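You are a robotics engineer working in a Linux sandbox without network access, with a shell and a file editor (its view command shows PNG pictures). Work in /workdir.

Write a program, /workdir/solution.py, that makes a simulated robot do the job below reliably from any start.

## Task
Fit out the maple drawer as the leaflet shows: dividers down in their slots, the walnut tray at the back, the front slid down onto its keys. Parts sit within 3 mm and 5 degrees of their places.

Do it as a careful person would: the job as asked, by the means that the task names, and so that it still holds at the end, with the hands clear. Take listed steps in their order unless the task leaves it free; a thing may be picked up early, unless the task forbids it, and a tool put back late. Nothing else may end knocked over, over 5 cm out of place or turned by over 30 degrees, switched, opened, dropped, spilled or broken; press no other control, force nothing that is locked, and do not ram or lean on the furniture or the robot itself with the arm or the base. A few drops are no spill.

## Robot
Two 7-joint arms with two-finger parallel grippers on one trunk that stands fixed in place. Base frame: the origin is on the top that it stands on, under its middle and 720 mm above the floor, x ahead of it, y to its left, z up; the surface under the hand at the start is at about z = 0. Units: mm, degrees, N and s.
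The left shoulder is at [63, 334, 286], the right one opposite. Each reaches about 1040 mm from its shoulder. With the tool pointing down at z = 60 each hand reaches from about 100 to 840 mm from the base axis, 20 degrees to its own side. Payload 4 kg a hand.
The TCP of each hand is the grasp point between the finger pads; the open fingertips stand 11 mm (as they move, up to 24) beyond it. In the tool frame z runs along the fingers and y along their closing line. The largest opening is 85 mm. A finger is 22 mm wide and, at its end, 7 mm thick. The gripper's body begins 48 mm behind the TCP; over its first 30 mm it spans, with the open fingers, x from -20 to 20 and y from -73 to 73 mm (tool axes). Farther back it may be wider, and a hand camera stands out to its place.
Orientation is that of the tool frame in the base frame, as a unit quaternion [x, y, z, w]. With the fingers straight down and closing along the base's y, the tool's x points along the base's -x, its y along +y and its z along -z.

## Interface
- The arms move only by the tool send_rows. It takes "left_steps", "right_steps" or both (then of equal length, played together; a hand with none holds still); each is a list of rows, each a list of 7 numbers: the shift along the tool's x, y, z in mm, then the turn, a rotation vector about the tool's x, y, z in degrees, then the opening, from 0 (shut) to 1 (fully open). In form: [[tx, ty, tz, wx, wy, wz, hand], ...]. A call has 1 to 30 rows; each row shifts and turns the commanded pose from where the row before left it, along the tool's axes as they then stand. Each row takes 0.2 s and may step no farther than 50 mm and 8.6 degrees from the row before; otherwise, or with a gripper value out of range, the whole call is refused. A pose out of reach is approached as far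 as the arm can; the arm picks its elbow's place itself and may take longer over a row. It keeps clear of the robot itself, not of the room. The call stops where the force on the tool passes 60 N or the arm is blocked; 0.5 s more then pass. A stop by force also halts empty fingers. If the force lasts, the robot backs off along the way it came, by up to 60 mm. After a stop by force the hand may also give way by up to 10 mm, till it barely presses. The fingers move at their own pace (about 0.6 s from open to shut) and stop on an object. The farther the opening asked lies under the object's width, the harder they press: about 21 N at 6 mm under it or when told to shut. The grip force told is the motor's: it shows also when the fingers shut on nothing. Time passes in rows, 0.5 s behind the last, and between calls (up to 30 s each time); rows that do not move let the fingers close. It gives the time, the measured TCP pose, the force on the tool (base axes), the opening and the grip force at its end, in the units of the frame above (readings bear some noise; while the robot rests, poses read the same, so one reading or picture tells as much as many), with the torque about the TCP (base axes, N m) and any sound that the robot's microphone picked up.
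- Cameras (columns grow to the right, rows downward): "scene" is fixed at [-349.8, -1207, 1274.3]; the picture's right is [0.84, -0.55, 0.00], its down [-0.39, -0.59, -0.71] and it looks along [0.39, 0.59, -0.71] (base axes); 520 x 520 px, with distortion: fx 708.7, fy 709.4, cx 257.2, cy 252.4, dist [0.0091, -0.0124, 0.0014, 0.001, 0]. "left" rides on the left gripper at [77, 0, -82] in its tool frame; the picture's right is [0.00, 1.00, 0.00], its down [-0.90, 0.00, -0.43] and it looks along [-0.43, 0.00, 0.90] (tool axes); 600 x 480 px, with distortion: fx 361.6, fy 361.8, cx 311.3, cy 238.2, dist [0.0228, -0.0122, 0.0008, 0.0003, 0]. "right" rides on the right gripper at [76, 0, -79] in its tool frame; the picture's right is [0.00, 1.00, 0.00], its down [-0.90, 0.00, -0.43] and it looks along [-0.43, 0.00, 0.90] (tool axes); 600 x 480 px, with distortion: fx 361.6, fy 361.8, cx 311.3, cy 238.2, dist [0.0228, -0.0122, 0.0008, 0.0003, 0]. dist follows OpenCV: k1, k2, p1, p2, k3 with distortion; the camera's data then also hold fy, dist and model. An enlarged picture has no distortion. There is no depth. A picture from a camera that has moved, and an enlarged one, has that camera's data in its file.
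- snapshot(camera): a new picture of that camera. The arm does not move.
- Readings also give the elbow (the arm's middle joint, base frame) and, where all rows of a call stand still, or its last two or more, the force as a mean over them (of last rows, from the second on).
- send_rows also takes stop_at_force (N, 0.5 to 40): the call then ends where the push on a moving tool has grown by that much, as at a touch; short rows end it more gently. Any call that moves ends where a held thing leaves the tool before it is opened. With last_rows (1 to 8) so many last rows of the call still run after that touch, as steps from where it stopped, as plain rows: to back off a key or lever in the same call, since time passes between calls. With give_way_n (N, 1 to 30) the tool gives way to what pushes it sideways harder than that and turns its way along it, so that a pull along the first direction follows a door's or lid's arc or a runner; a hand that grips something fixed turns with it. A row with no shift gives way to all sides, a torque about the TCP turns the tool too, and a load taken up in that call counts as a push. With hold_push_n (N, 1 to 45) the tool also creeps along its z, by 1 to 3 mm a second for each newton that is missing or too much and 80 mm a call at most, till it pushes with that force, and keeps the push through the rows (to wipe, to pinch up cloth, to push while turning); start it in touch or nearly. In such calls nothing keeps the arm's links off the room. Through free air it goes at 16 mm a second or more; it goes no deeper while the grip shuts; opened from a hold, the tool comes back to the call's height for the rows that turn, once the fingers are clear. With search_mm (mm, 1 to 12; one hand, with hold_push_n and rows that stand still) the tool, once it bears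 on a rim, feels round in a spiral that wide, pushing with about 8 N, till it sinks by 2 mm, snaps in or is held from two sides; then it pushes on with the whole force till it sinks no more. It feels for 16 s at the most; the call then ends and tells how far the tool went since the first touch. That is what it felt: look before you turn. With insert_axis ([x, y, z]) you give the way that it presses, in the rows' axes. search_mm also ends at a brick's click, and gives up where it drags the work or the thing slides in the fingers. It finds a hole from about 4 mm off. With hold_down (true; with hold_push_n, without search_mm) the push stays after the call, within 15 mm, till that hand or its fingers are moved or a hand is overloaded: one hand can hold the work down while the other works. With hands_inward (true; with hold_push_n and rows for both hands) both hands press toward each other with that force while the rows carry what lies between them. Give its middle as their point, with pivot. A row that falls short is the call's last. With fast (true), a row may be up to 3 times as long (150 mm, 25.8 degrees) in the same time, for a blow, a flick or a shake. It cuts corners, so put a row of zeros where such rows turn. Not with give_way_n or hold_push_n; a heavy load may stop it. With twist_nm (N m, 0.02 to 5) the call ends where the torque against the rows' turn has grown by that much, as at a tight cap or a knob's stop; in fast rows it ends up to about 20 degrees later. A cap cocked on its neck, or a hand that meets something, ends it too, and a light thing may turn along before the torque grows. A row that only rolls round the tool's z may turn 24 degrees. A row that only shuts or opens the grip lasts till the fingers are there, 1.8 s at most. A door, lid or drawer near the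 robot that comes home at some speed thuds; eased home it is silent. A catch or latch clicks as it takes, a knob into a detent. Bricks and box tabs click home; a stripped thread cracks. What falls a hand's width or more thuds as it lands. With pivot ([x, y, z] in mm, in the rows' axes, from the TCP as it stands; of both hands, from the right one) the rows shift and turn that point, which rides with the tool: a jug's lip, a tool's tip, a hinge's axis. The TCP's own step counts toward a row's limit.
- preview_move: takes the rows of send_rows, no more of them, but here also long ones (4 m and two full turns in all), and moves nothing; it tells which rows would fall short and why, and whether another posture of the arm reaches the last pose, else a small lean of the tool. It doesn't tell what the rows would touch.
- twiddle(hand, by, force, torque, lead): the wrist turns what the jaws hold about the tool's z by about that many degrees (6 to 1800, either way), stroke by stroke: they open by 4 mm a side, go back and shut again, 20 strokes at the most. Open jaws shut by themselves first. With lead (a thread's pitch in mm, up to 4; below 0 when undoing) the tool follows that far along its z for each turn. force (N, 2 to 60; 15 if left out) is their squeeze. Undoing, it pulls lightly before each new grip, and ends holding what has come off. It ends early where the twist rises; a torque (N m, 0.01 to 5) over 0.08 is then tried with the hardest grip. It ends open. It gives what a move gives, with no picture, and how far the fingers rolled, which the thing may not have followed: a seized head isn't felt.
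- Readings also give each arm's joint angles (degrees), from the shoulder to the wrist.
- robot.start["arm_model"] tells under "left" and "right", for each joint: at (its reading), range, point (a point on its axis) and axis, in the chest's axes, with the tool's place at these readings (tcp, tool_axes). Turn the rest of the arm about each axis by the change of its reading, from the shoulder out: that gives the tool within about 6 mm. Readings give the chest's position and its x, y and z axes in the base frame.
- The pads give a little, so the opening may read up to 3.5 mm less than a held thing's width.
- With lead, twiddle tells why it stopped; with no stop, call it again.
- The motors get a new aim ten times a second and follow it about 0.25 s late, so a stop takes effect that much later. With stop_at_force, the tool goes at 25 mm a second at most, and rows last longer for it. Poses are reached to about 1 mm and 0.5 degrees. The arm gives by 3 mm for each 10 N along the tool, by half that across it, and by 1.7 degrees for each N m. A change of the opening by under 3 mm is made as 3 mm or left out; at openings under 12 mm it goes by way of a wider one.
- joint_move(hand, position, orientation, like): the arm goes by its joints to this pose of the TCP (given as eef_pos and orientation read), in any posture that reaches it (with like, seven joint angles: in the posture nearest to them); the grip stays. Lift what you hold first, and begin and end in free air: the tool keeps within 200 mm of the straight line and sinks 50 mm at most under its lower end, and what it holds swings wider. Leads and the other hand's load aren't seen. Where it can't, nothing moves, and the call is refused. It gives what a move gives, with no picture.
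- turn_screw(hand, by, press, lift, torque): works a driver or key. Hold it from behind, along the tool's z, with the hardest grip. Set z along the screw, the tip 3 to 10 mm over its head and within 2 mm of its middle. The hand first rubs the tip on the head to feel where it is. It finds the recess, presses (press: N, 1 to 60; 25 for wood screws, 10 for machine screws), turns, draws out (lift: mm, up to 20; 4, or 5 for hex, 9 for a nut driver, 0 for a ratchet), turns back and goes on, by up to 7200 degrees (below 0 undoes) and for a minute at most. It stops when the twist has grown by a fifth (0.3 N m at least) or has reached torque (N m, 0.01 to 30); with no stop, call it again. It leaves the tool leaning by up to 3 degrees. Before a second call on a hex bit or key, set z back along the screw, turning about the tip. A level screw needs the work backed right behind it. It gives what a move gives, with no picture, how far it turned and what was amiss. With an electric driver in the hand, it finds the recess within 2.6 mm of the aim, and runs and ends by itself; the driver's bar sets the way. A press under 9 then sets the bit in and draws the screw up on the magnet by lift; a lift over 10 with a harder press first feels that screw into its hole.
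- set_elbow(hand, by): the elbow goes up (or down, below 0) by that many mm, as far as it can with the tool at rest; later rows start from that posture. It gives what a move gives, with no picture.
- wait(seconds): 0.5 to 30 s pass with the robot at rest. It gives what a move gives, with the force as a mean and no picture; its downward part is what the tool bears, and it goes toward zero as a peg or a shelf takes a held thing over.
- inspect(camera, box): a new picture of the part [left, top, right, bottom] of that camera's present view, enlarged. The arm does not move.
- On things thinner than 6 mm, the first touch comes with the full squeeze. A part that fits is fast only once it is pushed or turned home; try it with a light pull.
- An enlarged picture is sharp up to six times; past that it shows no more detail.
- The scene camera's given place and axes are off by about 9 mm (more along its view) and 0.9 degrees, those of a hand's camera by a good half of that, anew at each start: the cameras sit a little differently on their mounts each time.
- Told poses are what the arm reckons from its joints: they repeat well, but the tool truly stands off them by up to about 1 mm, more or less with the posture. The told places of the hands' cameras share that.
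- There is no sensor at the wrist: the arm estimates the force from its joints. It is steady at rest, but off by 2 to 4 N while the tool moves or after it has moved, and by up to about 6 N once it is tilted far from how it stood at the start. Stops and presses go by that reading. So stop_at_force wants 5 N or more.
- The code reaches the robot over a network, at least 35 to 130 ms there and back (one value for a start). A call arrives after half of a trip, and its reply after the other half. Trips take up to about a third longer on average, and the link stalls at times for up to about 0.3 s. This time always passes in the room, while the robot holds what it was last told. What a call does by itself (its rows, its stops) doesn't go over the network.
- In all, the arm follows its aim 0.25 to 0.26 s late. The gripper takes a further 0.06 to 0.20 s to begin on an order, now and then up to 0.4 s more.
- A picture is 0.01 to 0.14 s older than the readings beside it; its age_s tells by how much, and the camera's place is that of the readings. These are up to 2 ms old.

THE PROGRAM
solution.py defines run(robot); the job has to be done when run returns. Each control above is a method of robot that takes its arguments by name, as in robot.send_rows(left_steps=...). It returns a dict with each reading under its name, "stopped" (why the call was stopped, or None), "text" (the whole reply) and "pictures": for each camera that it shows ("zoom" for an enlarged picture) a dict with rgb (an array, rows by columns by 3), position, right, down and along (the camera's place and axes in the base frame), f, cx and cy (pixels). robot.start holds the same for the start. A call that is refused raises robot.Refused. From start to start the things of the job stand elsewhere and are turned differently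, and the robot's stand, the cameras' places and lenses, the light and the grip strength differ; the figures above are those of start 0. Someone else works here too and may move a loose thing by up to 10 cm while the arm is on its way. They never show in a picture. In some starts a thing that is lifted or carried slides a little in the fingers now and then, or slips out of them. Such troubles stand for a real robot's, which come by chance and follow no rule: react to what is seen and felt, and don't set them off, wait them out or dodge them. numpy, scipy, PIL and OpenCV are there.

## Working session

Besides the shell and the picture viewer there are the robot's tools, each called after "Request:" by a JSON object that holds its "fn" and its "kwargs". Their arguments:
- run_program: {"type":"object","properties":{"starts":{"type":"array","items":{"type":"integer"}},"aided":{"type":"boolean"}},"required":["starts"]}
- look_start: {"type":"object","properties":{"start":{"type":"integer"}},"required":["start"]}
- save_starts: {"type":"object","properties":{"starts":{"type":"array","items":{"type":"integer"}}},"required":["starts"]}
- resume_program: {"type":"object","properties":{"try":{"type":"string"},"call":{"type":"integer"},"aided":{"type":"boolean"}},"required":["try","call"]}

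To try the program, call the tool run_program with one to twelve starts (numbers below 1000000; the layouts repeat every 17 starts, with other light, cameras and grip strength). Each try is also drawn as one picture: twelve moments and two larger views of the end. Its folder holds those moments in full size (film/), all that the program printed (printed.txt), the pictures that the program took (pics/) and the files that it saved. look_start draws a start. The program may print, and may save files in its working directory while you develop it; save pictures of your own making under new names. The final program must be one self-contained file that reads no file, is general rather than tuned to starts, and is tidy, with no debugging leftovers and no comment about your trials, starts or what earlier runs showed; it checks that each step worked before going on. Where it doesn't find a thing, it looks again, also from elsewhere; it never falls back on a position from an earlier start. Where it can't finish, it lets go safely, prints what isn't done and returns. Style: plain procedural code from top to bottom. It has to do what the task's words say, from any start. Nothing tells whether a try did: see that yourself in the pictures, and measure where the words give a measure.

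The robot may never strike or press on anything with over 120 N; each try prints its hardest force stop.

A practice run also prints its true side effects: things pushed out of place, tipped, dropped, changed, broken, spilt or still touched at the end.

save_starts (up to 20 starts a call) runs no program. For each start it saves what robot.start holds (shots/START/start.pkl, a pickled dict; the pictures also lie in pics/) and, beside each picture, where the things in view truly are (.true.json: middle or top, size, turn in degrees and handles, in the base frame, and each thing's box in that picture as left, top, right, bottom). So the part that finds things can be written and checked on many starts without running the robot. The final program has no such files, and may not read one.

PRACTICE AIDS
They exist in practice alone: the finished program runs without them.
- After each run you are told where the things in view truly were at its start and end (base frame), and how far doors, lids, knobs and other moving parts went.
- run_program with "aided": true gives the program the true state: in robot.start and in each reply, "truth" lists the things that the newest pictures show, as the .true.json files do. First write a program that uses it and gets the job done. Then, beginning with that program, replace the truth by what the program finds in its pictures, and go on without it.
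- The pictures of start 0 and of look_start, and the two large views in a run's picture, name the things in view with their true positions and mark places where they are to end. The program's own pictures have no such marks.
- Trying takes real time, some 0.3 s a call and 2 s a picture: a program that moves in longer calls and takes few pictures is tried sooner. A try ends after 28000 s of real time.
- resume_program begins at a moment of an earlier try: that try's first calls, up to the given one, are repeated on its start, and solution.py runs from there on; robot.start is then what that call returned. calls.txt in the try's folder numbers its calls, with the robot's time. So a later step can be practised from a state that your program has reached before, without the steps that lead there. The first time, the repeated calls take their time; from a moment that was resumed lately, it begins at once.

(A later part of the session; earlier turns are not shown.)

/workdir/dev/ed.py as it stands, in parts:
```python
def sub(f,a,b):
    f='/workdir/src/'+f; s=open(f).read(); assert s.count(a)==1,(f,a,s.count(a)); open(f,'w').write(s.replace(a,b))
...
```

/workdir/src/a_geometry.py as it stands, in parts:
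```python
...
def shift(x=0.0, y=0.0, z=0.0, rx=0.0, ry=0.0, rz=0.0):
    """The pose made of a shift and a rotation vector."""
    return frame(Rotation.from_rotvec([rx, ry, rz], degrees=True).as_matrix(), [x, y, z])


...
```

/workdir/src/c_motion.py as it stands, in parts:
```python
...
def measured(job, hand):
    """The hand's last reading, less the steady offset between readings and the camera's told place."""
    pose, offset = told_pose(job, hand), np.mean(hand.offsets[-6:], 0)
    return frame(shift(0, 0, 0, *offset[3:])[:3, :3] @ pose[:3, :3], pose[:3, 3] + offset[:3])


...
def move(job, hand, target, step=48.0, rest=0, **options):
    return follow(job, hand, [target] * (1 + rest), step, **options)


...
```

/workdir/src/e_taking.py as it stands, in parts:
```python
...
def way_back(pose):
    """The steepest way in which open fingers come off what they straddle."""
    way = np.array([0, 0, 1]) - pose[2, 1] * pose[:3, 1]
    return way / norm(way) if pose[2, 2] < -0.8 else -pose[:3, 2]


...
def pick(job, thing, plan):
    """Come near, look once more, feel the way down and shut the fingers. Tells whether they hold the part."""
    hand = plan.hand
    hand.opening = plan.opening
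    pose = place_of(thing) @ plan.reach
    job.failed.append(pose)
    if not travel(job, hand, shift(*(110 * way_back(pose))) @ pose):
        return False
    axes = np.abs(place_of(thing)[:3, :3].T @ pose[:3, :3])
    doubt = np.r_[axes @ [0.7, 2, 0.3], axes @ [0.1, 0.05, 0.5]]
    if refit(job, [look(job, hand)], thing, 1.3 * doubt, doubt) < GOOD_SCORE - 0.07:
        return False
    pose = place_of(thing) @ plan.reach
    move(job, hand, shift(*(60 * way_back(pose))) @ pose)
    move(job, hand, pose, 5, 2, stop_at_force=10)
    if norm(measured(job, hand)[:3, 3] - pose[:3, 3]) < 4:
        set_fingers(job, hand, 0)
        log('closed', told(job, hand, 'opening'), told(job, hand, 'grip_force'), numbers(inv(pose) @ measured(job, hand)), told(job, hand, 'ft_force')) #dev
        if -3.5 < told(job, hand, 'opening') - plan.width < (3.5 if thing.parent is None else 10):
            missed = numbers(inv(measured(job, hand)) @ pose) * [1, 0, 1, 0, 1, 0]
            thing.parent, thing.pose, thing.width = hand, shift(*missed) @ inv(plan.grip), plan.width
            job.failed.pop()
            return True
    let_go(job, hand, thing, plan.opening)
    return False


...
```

Request:
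{"fn": "resume_program", "kwargs": {"try": "024_start213", "call": 302, "aided": true}}

```text
start 213: the program ran to its end; ended at 724 s after 23 calls; force stops 0; side effects: none; picture: runs/026_start213/film.png
truly, at the start (base frame, mm): maple drawer box middle [328.0, 47.0, 43.0], turned 0.0 degrees; long divider middle [355.0, 200.0, 26.0], turned 0.0 degrees; long divider middle [355.0, 290.0, 26.0], turned 0.0 degrees; cross divider middle [355.0, 245.0, 26.0], turned 0.0 degrees; cross divider middle [355.0, 335.0, 26.0], turned 0.0 degrees; side divider middle [240.0, -365.0, 26.0], turned -90.0 degrees; side divider middle [326.0, -365.0, 26.0], turned -90.0 degrees; middle divider middle [283.0, -365.0, 26.0], turned -90.0 degrees; walnut top tray middle [300.0, -193.0, 17.0], turned -7.0 degrees; walnut slat middle [369.0, -365.0, 20.0], turned -90.0 degrees; walnut slat middle [412.0, -365.0, 20.0], turned -90.0 degrees; walnut slat middle [455.0, -365.0, 20.0], turned -90.0 degrees; sage drawer front middle [355.0, 413.0, 59.0], turned 180.0 degrees; drawer leaflet middle [657.0, 121.0, 133.0], turned -89.0 degrees
truly, at the end (base frame, mm): maple drawer box middle [328.0, 28.0, 43.0], turned 0.0 degrees; long divider middle [282.0, 30.0, 28.0], turned 90.0 degrees; long divider middle [373.0, 31.0, 28.0], turned 90.0 degrees; cross divider middle [328.0, 95.0, 28.0], turned 0.0 degrees; cross divider middle [328.0, 43.0, 28.0], turned 0.0 degrees; side divider middle [420.0, -9.0, 28.0], turned 0.0 degrees; side divider middle [236.0, -10.0, 28.0], turned 180.0 degrees; middle divider middle [328.0, -39.0, 28.0], turned 0.0 degrees; walnut top tray middle [327.0, 91.0, 65.0], turned 0.0 degrees; walnut slat middle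 [361.0, -268.0, 3.0], turned -91.0 degrees; walnut slat middle [412.0, -365.0, 20.0], turned -90.0 degrees; walnut slat middle [455.0, -365.0, 20.0], turned -90.0 degrees; sage drawer front middle [355.0, 413.0, 59.0], turned 180.0 degrees
.15] 37.2 0.0  [([361.0, -268.0, 3.0], -91.0, 90)]
touch [362.3, -236.2, 23.1] [0.9, 1.6, 0.1] None 37.7 0.0 stopped in row 6 (right hand): the force on the tool changed by as much as was a [([361.0, -268.0, 3.0], -91.0, 90)]
rest [362.3, -236.2, 23.1] [0.8, 2.0, -0.4] [0.87, 1.81, -0.33] 37.7 0.8  [([361.0, -268.0, 3.0], -91.0, 90)]
back [362.0, -236.2, 24.3] [0.0, 2.4, -1.5] [0.02, 2.41, -1.32] 37.2 0.1  [([361.0, -268.0, 3.0], -91.0, 90)]
close [362.1, -236.2, 24.4] [-0.1, 2.4, -0.8] [-0.04, 2.43, -1.1] 28.1 33.7  [([361.0, -268.0, 3.0], -91.0, 90)]
snap [362.1, -236.2, 24.4] [-0.1, 2.4, -0.8] [-0.04, 2.43, -1.1] 28.1 33.7  [([361.0, -268.0, 3.0], -91.0, 90)]
lift [361.8, -235.9, 54.1] [0.7, 3.4, -1.8] [0.7, 3.37, -1.49] 28.1 33.7  [([361.0, -268.0, 33.0], -91.0, 90)]
lower [361.5, -236.3, 24.5] [-0.4, 1.9, -0.7] [-0.33, 2.08, -0.72] 28.1 33.9  [([361.0, -268.0, 3.0], -91.0, 90)]
open [361.5, -236.3, 24.4] [-0.2, 2.2, -1.1] [-0.21, 2.06, -0.93] 36.7 0.1  [([361.0, -268.0, 3.0], -91.0, 90)]
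deeper [362.2, -236.0, 23.1] [-1.1, 0.2, 2.8] [-1.14, 0.35, 2.72] 37.2 0.6  [([361.0, -268.0, 3.0], -91.0, 90)]
close [361.7, -236.0, 23.7] [-2.6, 0.4, 6.2] [-2.36, 0.26, 4.55] 28.1 33.6  [([361.0, -268.0, 3.0], -91.0, 90)]
lift [362.0, -236.0, 51.6] [2.3, 1.7, -0.5] [2.19, 1.62, -0.56] 28.1 33.5  [([361.0, -268.0, 31.0], -91.0, 90)]
lower [361.4, -236.1, 26.0] [2.1, 0.8, 1.4] [1.96, 1.02, 1.08] 28.1 33.8  [([361.0, -268.0, 5.0], -91.0, 90)]
open [361.4, -236.1, 26.0] [2.1, 0.8, 1.3] [2.07, 0.76, 1.32] 36.7 0.1  [([361.0, -268.0, 3.0], -91.0, 90)]
up [362.3, -235.7, 56.1] [-0.1, 2.1, 0.4] [-0.07, 1.99, 0.41] 36.7 0.2  [([361.0, -268.0, 3.0], -91.0, 90)]
t: 724.3
left_eef_pos: [199.1, 570.7, 289.8]
left_orientation: [0.597, 0.754, -0.172, 0.216]
left_ft_force: [0.8, -1.2, 0.2]
left_mean force: [0.7, -1.22, 0.17]
left_ft_torque: [0.15, 0.38, -0.1]
left_opening: 85.2
left_grip_force: 0.0
left_joint angles: [-74.4, 17.8, 2.0, 97.5, -14.4, 93.8, -24.0]
left_elbow: [88.9, 455.0, 685.9]
right_eef_pos: [362.3, -235.7, 56.1]
right_orientation: [0.714, 0.7, 0.001, 0.001]
right_ft_force: [-0.1, 2.1, 0.4]
right_mean force: [-0.07, 1.99, 0.41]
right_ft_torque: [-0.38, 0.19, 0.17]
right_opening: 36.7
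right_grip_force: 0.2
right_joint angles: [6.7, 29.1, -13.7, 129.5, 17.4, 22.8, 54.1]
right_elbow: [263.0, -311.9, 653.9]
right joints allow a turn about the tool's z of: [320.0, -180.0]
chest position: [-0.0, 0.0, 285.8]
chest axes: [[1.0, 0.0, 0.0], [0.0, 1.0, 0.0], [0.0, 0.0, 1.0]]
```

```bash
cd /workdir; cp dev/final_v6.py solution.py; cat $(ls -d runs/* | tail -1)/printed.txt | head -50
```

```text
start [361.7, -236.0, 27.1] [-0.5, 2.2, -0.8] [-0.24, 2.01, -0.68] 37.2 0.0  [([361.0, -268.0, 3.0], -91.0, 90)]
down 1 [361.5, -236.0, 25.8] [-0.1, 1.8, 0.0] [-0.06, 2.01, -0.04] 37.2 0.1  [([361.0, -268.0, 3.0], -91.0, 90)]
down 2 [361.9, -236.3, 24.9] [1.2, 1.5, -0.3] [1.08, 1.6, -0.39] 37.2 0.1  [([361.0, -268.0, 3.0], -91.0, 90)]
down 3 [361.6, -236.3, 23.8] [0.8, 1.7, -1.2] [0.95, 1.63, -1.08] 37.2 0.0  [([361.0, -268.0, 3.0], -91.0, 90)]
down 4 [361.7, -235.9, 22.9] [0.4, 1.0, -1.0] [0.49, 0.94, -0.93] 37.2 0.2  [([361.0, -268.0, 3.0], -91.0, 90)]
down 5 [361.8, -235.9, 22.8] [0.3, 1.1, 1.2] [0.31, 0.99, 1.17] 37.7 0.3  [([361.0, -268.0, 3.0], -91.0, 90)]
down 6 [361.9, -235.9, 22.7] [0.1, 1.0, 3.9] [0.0, 0.92, 3.85] 37.7 0.9  [([361.0, -268.0, 3.0], -91.0, 90)]
down 7 [361.9, -235.9, 22.7] [-0.4, 0.8, 6.8] [-0.47, 0.79, 6.61] 37.7 0.7  [([361.0, -268.0, 3.0], -91.0, 90)]
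down 8 [361.9, -235.9, 22.7] [-0.8, 0.7, 9.5] [-0.96, 0.68, 9.53] 37.7 0.8  [([361.0, -268.0, 3.0], -91.0, 90)]
up [362.0, -236.4, 27.4] [0.9, 1.5, -0.2] [0.93, 1.56, -0.15] 37.2 0.0  [([361.0, -268.0, 3.0], -91.0, 90)]
touch [362.3, -236.2, 23.1] [0.9, 1.6, 0.1] None 37.7 0.0 stopped in row 6 (right hand): the force on the tool changed by as much as was a [([361.0, -268.0, 3.0], -91.0, 90)]
rest [362.3, -236.2, 23.1] [0.8, 2.0, -0.4] [0.87, 1.81, -0.33] 37.7 0.8  [([361.0, -268.0, 3.0], -91.0, 90)]
back [362.0, -236.2, 24.3] [0.0, 2.4, -1.5] [0.02, 2.41, -1.32] 37.2 0.1  [([361.0, -268.0, 3.0], -91.0, 90)]
close [362.1, -236.2, 24.4] [-0.1, 2.4, -0.8] [-0.04, 2.43, -1.1] 28.1 33.7  [([361.0, -268.0, 3.0], -91.0, 90)]
snap [362.1, -236.2, 24.4] [-0.1, 2.4, -0.8] [-0.04, 2.43, -1.1] 28.1 33.7  [([361.0, -268.0, 3.0], -91.0, 90)]
lift [361.8, -235.9, 54.1] [0.7, 3.4, -1.8] [0.7, 3.37, -1.49] 28.1 33.7  [([361.0, -268.0, 33.0], -91.0, 90)]
lower [361.5, -236.3, 24.5] [-0.4, 1.9, -0.7] [-0.33, 2.08, -0.72] 28.1 33.9  [([361.0, -268.0, 3.0], -91.0, 90)]
open [361.5, -236.3, 24.4] [-0.2, 2.2, -1.1] [-0.21, 2.06, -0.93] 36.7 0.1  [([361.0, -268.0, 3.0], -91.0, 90)]
deeper [362.2, -236.0, 23.1] [-1.1, 0.2, 2.8] [-1.14, 0.35, 2.72] 37.2 0.6  [([361.0, -268.0, 3.0], -91.0, 90)]
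close [361.7, -236.0, 23.7] [-2.6, 0.4, 6.2] [-2.36, 0.26, 4.55] 28.1 33.6  [([361.0, -268.0, 3.0], -91.0, 90)]
lift [362.0, -236.0, 51.6] [2.3, 1.7, -0.5] [2.19, 1.62, -0.56] 28.1 33.5  [([361.0, -268.0, 31.0], -91.0, 90)]
lower [361.4, -236.1, 26.0] [2.1, 0.8, 1.4] [1.96, 1.02, 1.08] 28.1 33.8  [([361.0, -268.0, 5.0], -91.0, 90)]
open [361.4, -236.1, 26.0] [2.1, 0.8, 1.3] [2.07, 0.76, 1.32] 36.7 0.1  [([361.0, -268.0, 3.0], -91.0, 90)]
up [362.3, -235.7, 56.1] [-0.1, 2.1, 0.4] [-0.07, 1.99, 0.41] 36.7 0.2  [([361.0, -268.0, 3.0], -91.0, 90)]
t: 724.3
left_eef_pos: [199.1, 570.7, 289.8]
left_orientation: [0.597, 0.754, -0.172, 0.216]
left_ft_force: [0.8, -1.2, 0.2]
left_mean force: [0.7, -1.22, 0.17]
left_ft_torque: [0.15, 0.38, -0.1]
left_opening: 85.2
left_grip_force: 0.0
left_joint angles: [-74.4, 17.8, 2.0, 97.5, -14.4, 93.8, -24.0]
left_elbow: [88.9, 455.0, 685.9]
right_eef_pos: [362.3, -235.7, 56.1]
right_orientation: [0.714, 0.7, 0.001, 0.001]
right_ft_force: [-0.1, 2.1, 0.4]
right_mean force: [-0.07, 1.99, 0.41]
right_ft_torque: [-0.38, 0.19, 0.17]
right_opening: 36.7
right_grip_force: 0.2
right_joint angles: [6.7, 29.1, -13.7, 129.5, 17.4, 22.8, 54.1]
right_elbow: [263.0, -311.9, 653.9]
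right joints allow a turn about the tool's z of: [320.0, -180.0]
chest position: [-0.0, 0.0, 285.8]
chest axes: [[1.0, 0.0, 0.0], [0.0, 1.0, 0.0], [0.0, 0.0, 1.0]]
```

```bash
cd /workdir; md5sum solution.py; diff -r src /tmp/src_v6 && echo same; cat dev/build.py; ls dev src; cat dev/brief.sh; grep -n "DROPS\|SEED\|CAP" -r dev/*.py src | grep -v final_v6 | head -20
```

```text
ebf41b0d9da13519941be693530efdec  solution.py
same
# usage: build.py [final] [extra.py] [NAME=python-expr] [resume=runs/xxx:call]
import sys,glob,pickle,base64,zlib
src=''.join(open(f).read() for f in sorted(glob.glob('/workdir/src/[a-z]_*.py')))
if 'final' in sys.argv:
    src=''.join(l for l in src.splitlines(True) if not l.rstrip().endswith('#dev')).replace('         take_stock','        take_stock').replace('         unwind(job, hand)\n    try','        unwind(job, hand)\n    try')
else:
    for a in sys.argv[1:]:
        if a.startswith('resume='):
            d,n=a[7:].split(':'); pts=pickle.load(open(d+'/notes.pkl','rb'))[1]
            if int(n) not in pts: sys.exit(f'checkpoints: {sorted(pts)}')
            src+=f'\nSTATE={base64.b64encode(zlib.compress(pts[int(n)]))!r}\nSTATE_CALL={n}\n'
        elif '=' in a: src+='\n'+a+'\n'
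        else: src+='\n'+open(a).read()
    src+=open('/workdir/dev/wrap.py').read()
compile(src,'solution.py','exec')
open('/workdir/solution.py','w').write(src); print(len(src.splitlines()),'lines')
dev:
brief.sh
build.py
data.py
ed.py
evalsearch.py
evaltray.py
final_v6.py
fit0.py
lib0.py
lib1.py
mksearch.py
mktray.py
mkwatch.py
mont.py
wrap.py

src:
a_geometry.py
b_vision.py
c_motion.py
d_finding.py
e_taking.py
f_job.py
#!/bin/bash
# one line per step, plus whatever is unusual
for d in "$@"; do echo "## $d"; python3 - "$d" <<'P'
import sys,re
out=''
for l in open(sys.argv[1]+'/log.txt'):
    l=re.sub(r'\s+',' ',l.strip()); w=l.split(' ')
    if len(w)<2: continue
    if w[1]=='=====': out+='\n'+w[0]+w[2]+':'
    elif w[1]=='LOWERED': out+=' L'+str(round(float(re.findall(r'-?\d+\.?\d*',l.split('[')[2])[2])))
    elif w[1]=='grip': out+=' '+w[3][0]+('' if w[4]=='fit' else '(UNFIT)')
    elif w[1]=='TRUESLIP': out+=' '+' '.join(w[1:])
    elif w[1] in('DROPPED','BOX','room','hold','hold:','REFUSED','END'): out+=' <'+l[:(22 if w[1] in('DROPPED','hold','REFUSED') else 44)]+'>'
    elif w[1]=='LIES': out+=(' '+l[l.index('[',1):l.index('found')].replace('.0','')+('OK' if 'OK' in l else l[l.index('found'):])) if out or 'WRONG' in l else ''
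    elif w[1]=='SEARCH': out+=f' S{w[3]}' if out else ''
    elif w[1]=='STOP' and 'changed by as' not in l and 'forced' not in l and 'thing left' not in l: out+=' <'+w[0]+(re.findall(r'\(row \d+: (.{22})',l)+[l[10:70]])[0]+'>'
    elif 'Error' in w[0]: out+=' <'+l[:90]+'>'
print(out.strip()[:int(__import__("os").environ.get("N",2600))].replace('\n',' | '))
P
done
dev/wrap.py:6:DEV = SimpleNamespace(n=0, calls=[], job=None, file=None, notes=[], points={}, drop=False, rng=np.random.default_rng(globals().get('SEED', 0)), dropped=[])
dev/wrap.py:53:    if thing.kind in globals().get('DROPS', ()) and not thing.lost and not any(thing is t for t in DEV.dropped):
dev/wrap.py:54:        DEV.drop = DEV.rng.random() < DROPS[thing.kind]; DEV.dropped.append(thing)
dev/wrap.py:74:            if DEV.n > globals().get('CAP', 2000): log('END cap'); raise SystemExit
dev/wrap.py:84:    t0 = time.time(); DEV.rng = np.random.default_rng([globals().get('SEED', 0), int(robot.start['pictures']['scene']['rgb'].sum())])
```

```bash
cd /workdir; cat dev/wrap.py | sed -n 45,100p; python3 - <<'E'
exec(open('dev/ed.py').read())
import inspect
print(open('dev/ed.py').read())
E
```

```text
    if ts: log('LIES', ts[0]['centre'], ts[0]['yaw'], 'tilt', ts[0]['tilt'], 'found', mid.round(), 'tilt', round(np.degrees(np.arccos(pose[2, 2]))), 'OK' if norm(mid-ts[0]['centre']) < 3.5 else 'WRONG')
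    slim = [(v.n, v.eye, v.blockers) for v in views]
    DEV.notes.append(('search', slim, thing.kind, spot, pose, score, ts, pickle.dumps(_bare(job))))
    show(views[1], [(thing.shape, pose, obstacles(job))], 'search')
def watched(job, view, hand, thing):
    P = place_of(thing); t = _true(thing.kind, _mid(thing, P))
    DEV.notes.append(('watch', [(view.n, view.eye, view.blockers)], thing.kind, hand.name, P, told(job, hand, 'opening'), [t] if t else [], pickle.dumps(_bare(job))))
def tried(job, thing):
    if thing.kind in globals().get('DROPS', ()) and not thing.lost and not any(thing is t for t in DEV.dropped):
        DEV.drop = DEV.rng.random() < DROPS[thing.kind]; DEV.dropped.append(thing)
def _slim(r):
    r = dict(r)
    if r.get('pictures'): r['pictures'] = {k: {a: (cv2.imencode('.png', b)[1] if a == 'rgb' else b) for a, b in p.items()} for k, p in r['pictures'].items()}
    return r
class _Spy:
    def __init__(s, robot):
        s._r = robot; s.start = robot.start; s.Refused = robot.Refused; DEV.calls.append(('start', {}, _slim(robot.start)))
    def __getattr__(s, name):
        def call(**kw):
            if name == 'send_rows' and DEV.drop:
                key = next(k for k in kw if k.endswith('_steps')); rows = [list(r) for r in kw[key]]
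                if rows[0][6] == 0 and len(rows) > 8:
                    DEV.drop = False; k = int(DEV.rng.integers(3, max(4, min(16, len(rows)-5)))); rows = rows[:k+5]
                    for r in rows[k:k+3]: r[6] = 0.6
                    rows += [[0]*7]*2
                    r = dict(call(**{key: rows[:30]})); r['stopped'] = 'forced drop'
                    if r[key[:-5]+'opening'] > 2: r = dict(call(**{key: [[0]*7]*2})); r['stopped'] = 'forced drop'
                    return r
            DEV.n += 1
            if DEV.n > globals().get('CAP', 2000): log('END cap'); raise SystemExit
            try: r = getattr(s._r, name)(**kw)
            except s.Refused as e:
                log('REFUSED', name, e); DEV.calls.append((name, kw, str(e))); raise
            DEV.calls.append((name, kw, dict(_slim(r), n=DEV.n)))
            if r.get('heard'): log('SOUND', r['heard'])
            return r
        return call
_run = run
def run(robot):
    t0 = time.time(); DEV.rng = np.random.default_rng([globals().get('SEED', 0), int(robot.start['pictures']['scene']['rgb'].sum())])
    try: _run(_Spy(robot))
    except SystemExit: pass
    except Exception:
        log(traceback.format_exc()); print(traceback.format_exc()[-300:])
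    log('END', round(time.time()-t0), 's real')
    pickle.dump(DEV.calls, open('calls.pkl', 'wb')); pickle.dump((DEV.notes, DEV.points), open('notes.pkl', 'wb'))
def sub(f,a,b):
    f='/workdir/src/'+f; s=open(f).read(); assert s.count(a)==1,(f,a,s.count(a)); open(f,'w').write(s.replace(a,b))
def cut(f,a,b,new):
    """replace from marker a up to (not including) marker b; b=None: to the end"""
    f='/workdir/src/'+f; s=open(f).read(); i=s.index(a); j=len(s) if b is None else s.index(b,i+1); open(f,'w').write(s[:i]+new+s[j:])
```

```bash
cd /workdir; python3 - <<'E'
exec(open('dev/ed.py').read())
sub('e_taking.py','''    move(job, hand, shift(*(60 * way_back(pose))) @ pose)
    move(job, hand, pose, 5, 2, stop_at_force=10)
    if norm(measured(job, hand)[:3, 3] - pose[:3, 3]) < 4:
''','''    move(job, hand, shift(*(60 * way_back(pose))) @ pose)
    # The edges of a part that lies flat are low, so the fingertips go on down to what it lies on.
    low = pose @ shift(z=2.5 * (plan.width > 25 and thing.parent is None))
    move(job, hand, low, 5, 2, stop_at_force=10)
    if norm(measured(job, hand)[:3, 3] - low[:3, 3]) < 4:
''')
E
python3 dev/build.py "DROPS={'slat':0.6,'side':0.5,'middle':0.5,'cross':0.3,'long':0.3}" SEED=31 CAP=1500; grep -n "def tries_at" -A6 src/d_finding.py
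```

```text
1691 lines
159:def tries_at(job, middle):
160-    """How often the hands have gone for the present part at this place."""
161-    return sum(norm(middle - other) < 8 for other in job.tried)
162-
163-
164-def search(job, thing):
165-    """Look for a lost part around where it was last, then farther off. A doubtful find waits for a few more looks."""
```

Request:
{"fn": "run_program", "kwargs": {"starts": [213,13,15,16,8,10], "aided": true}}

```text
start 213: the program ran to its end; ended at 1781 s after 713 calls; force stops 0; side effects: none; picture: runs/027_start213/film.png
truly, at the start (base frame, mm): maple drawer box middle [328.0, 47.0, 43.0], turned 0.0 degrees; long divider middle [355.0, 200.0, 26.0], turned 0.0 degrees; long divider middle [355.0, 290.0, 26.0], turned 0.0 degrees; cross divider middle [355.0, 245.0, 26.0], turned 0.0 degrees; cross divider middle [355.0, 335.0, 26.0], turned 0.0 degrees; side divider middle [240.0, -365.0, 26.0], turned -90.0 degrees; side divider middle [326.0, -365.0, 26.0], turned -90.0 degrees; middle divider middle [283.0, -365.0, 26.0], turned -90.0 degrees; walnut top tray middle [300.0, -193.0, 17.0], turned -7.0 degrees; walnut slat middle [369.0, -365.0, 20.0], turned -90.0 degrees; walnut slat middle [412.0, -365.0, 20.0], turned -90.0 degrees; walnut slat middle [455.0, -365.0, 20.0], turned -90.0 degrees; sage drawer front middle [355.0, 413.0, 59.0], turned 180.0 degrees; drawer leaflet middle [657.0, 121.0, 133.0], turned -89.0 degrees
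truly, at the end (base frame, mm): maple drawer box middle [264.0, 32.0, 43.0], turned 1.0 degrees; long divider middle [218.0, 35.0, 28.0], turned 91.0 degrees; long divider middle [310.0, 36.0, 28.0], turned 91.0 degrees; cross divider middle [264.0, 47.0, 28.0], turned 1.0 degrees; side divider middle [357.0, -4.0, 28.0], turned 0.0 degrees; side divider middle [172.0, -6.0, 28.0], turned -180.0 degrees; middle divider middle [265.0, -35.0, 28.0], turned -179.0 degrees; walnut top tray middle [264.0, 95.0, 65.0], turned 0.0 degrees; walnut slat middle [197.0, 95.0, 67.0], turned -90.0 degrees; walnut slat middle [264.0, 95.0, 67.0], turned -90.0 degrees; walnut slat middle [330.0, 95.0, 67.0], turned 90.0 degrees; sage drawer front middle [265.0, -110.0, 53.0], turned 1.0 degrees

start 13: the program ran to its end; ended at 1194 s after 474 calls; force stops 0; side effects: none; picture: runs/027_start13/film.png
truly, at the start (base frame, mm): maple drawer box middle [386.0, -47.0, 43.0], turned -170.0 degrees; long divider middle [355.0, 150.0, 26.0], turned 0.0 degrees; long divider middle [355.0, 240.0, 26.0], turned 0.0 degrees; cross divider middle [355.0, 195.0, 26.0], turned 0.0 degrees; cross divider middle [355.0, 285.0, 26.0], turned 0.0 degrees; side divider middle [240.0, -415.0, 26.0], turned -90.0 degrees; side divider middle [326.0, -415.0, 26.0], turned -90.0 degrees; middle divider middle [283.0, -415.0, 26.0], turned -90.0 degrees; walnut top tray middle [325.0, -294.0, 17.0], turned -1.0 degrees; walnut slat middle [369.0, -415.0, 20.0], turned -90.0 degrees; walnut slat middle [412.0, -415.0, 20.0], turned -90.0 degrees; walnut slat middle [455.0, -415.0, 20.0], turned -90.0 degrees; sage drawer front middle [548.0, 423.0, 53.0], turned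 152.0 degrees; drawer leaflet middle [674.0, -50.0, 133.0], turned -90.0 degrees
truly, at the end (base frame, mm): maple drawer box middle [387.0, -47.0, 43.0], turned -170.0 degrees; long divider middle [433.0, -42.0, 28.0], turned -80.0 degrees; long divider middle [342.0, -58.0, 28.0], turned -80.0 degrees; cross divider middle [389.0, -62.0, 28.0], turned -170.0 degrees; side divider middle [471.0, 6.0, 28.0], turned 10.0 degrees; side divider middle [289.0, -27.0, 28.0], turned -170.0 degrees; middle divider middle [375.0, 19.0, 28.0], turned 10.0 degrees; walnut top tray middle [399.0, -107.0, 65.0], turned 10.0 degrees; walnut slat middle [334.0, -119.0, 67.0], turned -80.0 degrees; walnut slat middle [399.0, -107.0, 67.0], turned -80.0 degrees; walnut slat middle [464.0, -95.0, 67.0], turned -80.0 degrees; sage drawer front middle [361.0, 93.0, 53.0], turned -170.0 degrees

start 15: the program ran to its end; ended at 3498 s after 1075 calls; force stops 3, the hardest at 125 N; side effects: none; picture: runs/027_start15/film.png
truly, at the start (base frame, mm): maple drawer box middle [408.0, -10.0, 43.0], turned -93.0 degrees; long divider middle [355.0, 200.0, 26.0], turned 0.0 degrees; long divider middle [355.0, 290.0, 26.0], turned 0.0 degrees; cross divider middle [355.0, 245.0, 26.0], turned 0.0 degrees; cross divider middle [355.0, 335.0, 26.0], turned 0.0 degrees; side divider middle [240.0, -365.0, 26.0], turned -90.0 degrees; side divider middle [326.0, -365.0, 26.0], turned -90.0 degrees; middle divider middle [283.0, -365.0, 26.0], turned -90.0 degrees; walnut top tray middle [379.0, -236.0, 17.0], turned 2.0 degrees; walnut slat middle [369.0, -365.0, 20.0], turned -90.0 degrees; walnut slat middle [412.0, -365.0, 20.0], turned -90.0 degrees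; walnut slat middle [455.0, -365.0, 20.0], turned -90.0 degrees; sage drawer front middle [422.0, 505.0, 53.0], turned 161.0 degrees; drawer leaflet middle [677.0, -10.0, 133.0], turned -90.0 degrees
truly, at the end (base frame, mm): maple drawer box middle [416.0, -35.0, 43.0], turned -85.0 degrees; long divider middle [414.0, 11.0, 28.0], turned 5.0 degrees; long divider middle [423.0, -81.0, 28.0], turned 5.0 degrees; cross divider middle [483.0, -29.0, 28.0], turned -85.0 degrees; cross divider middle [431.0, -34.0, 28.0], turned -85.0 degrees; side divider middle [272.0, -320.0, 3.0], turned 0.0 degrees; side divider middle [326.0, -365.0, 26.0], turned -91.0 degrees; middle divider middle [349.0, -42.0, 28.0], turned 96.0 degrees; walnut top tray middle [381.0, -248.0, 17.0], turned 0.0 degrees; walnut slat middle [369.0, -365.0, 20.0], turned -90.0 degrees; walnut slat middle [412.0, -365.0, 20.0], turned -90.0 degrees; walnut slat middle [455.0, -365.0, 20.0], turned -90.0 degrees; sage drawer front middle [422.0, 505.0, 53.0], turned 161.0 degrees
Stopped: a side part does not go into its place. Not fitted: side, side, tray, slat, slat, slat, front

start 16: the program ran to its end; ended at 2141 s after 764 calls; force stops 0; side effects: none; picture: runs/027_start16/film.png
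truly, at the start (base frame, mm): maple drawer box middle [365.0, -31.0, 43.0], turned -95.0 degrees; long divider middle [355.0, 150.0, 26.0], turned 0.0 degrees; long divider middle [355.0, 240.0, 26.0], turned 0.0 degrees; cross divider middle [355.0, 195.0, 26.0], turned 0.0 degrees; cross divider middle [355.0, 285.0, 26.0], turned 0.0 degrees; side divider middle [240.0, -415.0, 26.0], turned -90.0 degrees; side divider middle [326.0, -415.0, 26.0], turned -90.0 degrees; middle divider middle [283.0, -415.0, 26.0], turned -90.0 degrees; walnut top tray middle [316.0, -288.0, 17.0], turned -4.0 degrees; walnut slat middle [369.0, -415.0, 20.0], turned -90.0 degrees; walnut slat middle [412.0, -415.0, 20.0], turned -90.0 degrees; walnut slat middle [455.0, -415.0, 20.0], turned -90.0 degrees; sage drawer front middle [355.0, 364.0, 59.0], turned -180.0 degrees; drawer leaflet middle [652.0, -51.0, 133.0], turned -85.0 degrees
truly, at the end (base frame, mm): maple drawer box middle [366.0, -47.0, 43.0], turned -95.0 degrees; long divider middle [372.0, -2.0, 28.0], turned -5.0 degrees; long divider middle [365.0, -93.0, 28.0], turned -5.0 degrees; cross divider middle [381.0, -48.0, 28.0], turned -95.0 degrees; side divider middle [336.0, 48.0, 28.0], turned 85.0 degrees; side divider middle [322.0, -136.0, 28.0], turned -95.0 degrees; middle divider middle [299.0, -42.0, 28.0], turned 85.0 degrees; walnut top tray middle [429.0, -53.0, 65.0], turned -95.0 degrees; walnut slat middle [424.0, -118.0, 67.0], turned 175.0 degrees; walnut slat middle [429.0, -53.0, 67.0], turned 175.0 degrees; walnut slat middle [435.0, 13.0, 67.0], turned 175.0 degrees; sage drawer front middle [224.0, -36.0, 53.0], turned -95.0 degrees

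start 8: the program ran to its end; ended at 1411 s after 562 calls; force stops 0; side effects: none; picture: runs/027_start8/film.png
truly, at the start (base frame, mm): maple drawer box middle [366.0, -30.0, 43.0], turned -86.0 degrees; long divider middle [355.0, 150.0, 26.0], turned 0.0 degrees; long divider middle [355.0, 240.0, 26.0], turned 0.0 degrees; cross divider middle [355.0, 195.0, 26.0], turned 0.0 degrees; cross divider middle [355.0, 285.0, 26.0], turned 0.0 degrees; side divider middle [240.0, -415.0, 26.0], turned -90.0 degrees; side divider middle [326.0, -415.0, 26.0], turned -90.0 degrees; middle divider middle [283.0, -415.0, 26.0], turned -90.0 degrees; walnut top tray middle [409.0, -285.0, 17.0], turned -3.0 degrees; walnut slat middle [369.0, -415.0, 20.0], turned -90.0 degrees; walnut slat middle [412.0, -415.0, 20.0], turned -90.0 degrees; walnut slat middle [455.0, -415.0, 20.0], turned -90.0 degrees; sage drawer front middle [355.0, 363.0, 59.0], turned 180.0 degrees; drawer leaflet middle [657.0, 41.0, 133.0], turned -84.0 degrees
truly, at the end (base frame, mm): maple drawer box middle [368.0, -48.0, 43.0], turned -86.0 degrees; long divider middle [368.0, -3.0, 28.0], turned 4.0 degrees; long divider middle [375.0, -94.0, 28.0], turned 4.0 degrees; cross divider middle [384.0, -47.0, 28.0], turned -86.0 degrees; side divider middle [325.0, 41.0, 28.0], turned 94.0 degrees; side divider middle [338.0, -144.0, 28.0], turned -86.0 degrees; middle divider middle [302.0, -53.0, 28.0], turned 94.0 degrees; walnut top tray middle [431.0, -44.0, 65.0], turned -86.0 degrees; walnut slat middle [427.0, 22.0, 67.0], turned 4.0 degrees; walnut slat middle [436.0, -110.0, 67.0], turned -176.0 degrees; walnut slat middle [431.0, -44.0, 67.0],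 turned -176.0 degrees; sage drawer front middle [226.0, -58.0, 53.0], turned -86.0 degrees

start 10: the program ran to its end; ended at 2712 s after 961 calls; force stops 0; side effects: none; picture: runs/027_start10/film.png
truly, at the start (base frame, mm): maple drawer box middle [359.0, -57.0, 43.0], turned -88.0 degrees; long divider middle [355.0, 150.0, 26.0], turned 0.0 degrees; long divider middle [355.0, 240.0, 26.0], turned 0.0 degrees; cross divider middle [355.0, 195.0, 26.0], turned 0.0 degrees; cross divider middle [355.0, 285.0, 26.0], turned 0.0 degrees; side divider middle [240.0, -415.0, 26.0], turned -90.0 degrees; side divider middle [326.0, -415.0, 26.0], turned -90.0 degrees; middle divider middle [283.0, -415.0, 26.0], turned -90.0 degrees; walnut top tray middle [355.0, -291.0, 17.0], turned 2.0 degrees; walnut slat middle [369.0, -415.0, 20.0], turned -90.0 degrees; walnut slat middle [412.0, -415.0, 20.0], turned -90.0 degrees; walnut slat middle [455.0, -415.0, 20.0], turned -90.0 degrees; sage drawer front middle [482.0, 484.0, 53.0], turned 161.0 degrees; drawer leaflet middle [641.0, -68.0, 133.0], turned -82.0 degrees
truly, at the end (base frame, mm): maple drawer box middle [363.0, -57.0, 43.0], turned -87.0 degrees; long divider middle [365.0, -11.0, 28.0], turned 3.0 degrees; long divider middle [369.0, -103.0, 28.0], turned 3.0 degrees; side divider middle [331.0, -152.0, 28.0], turned -87.0 degrees; side divider middle [322.0, 34.0, 28.0], turned 93.0 degrees; middle divider middle [297.0, -61.0, 28.0], turned 93.0 degrees; walnut top tray middle [403.0, -55.0, 65.0], turned -88.0 degrees; walnut slat middle [405.0, -121.0, 67.0], turned -178.0 degrees; walnut slat middle [403.0, -55.0, 67.0], turned -178.0 degrees; walnut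 slat middle [451.0, -304.0, 14.0], turned 120.0 degrees; sage drawer front middle [482.0, 484.0, 53.0], turned 161.0 degrees
Stopped: a slat part does not go into its place. Not fitted: slat, front
```

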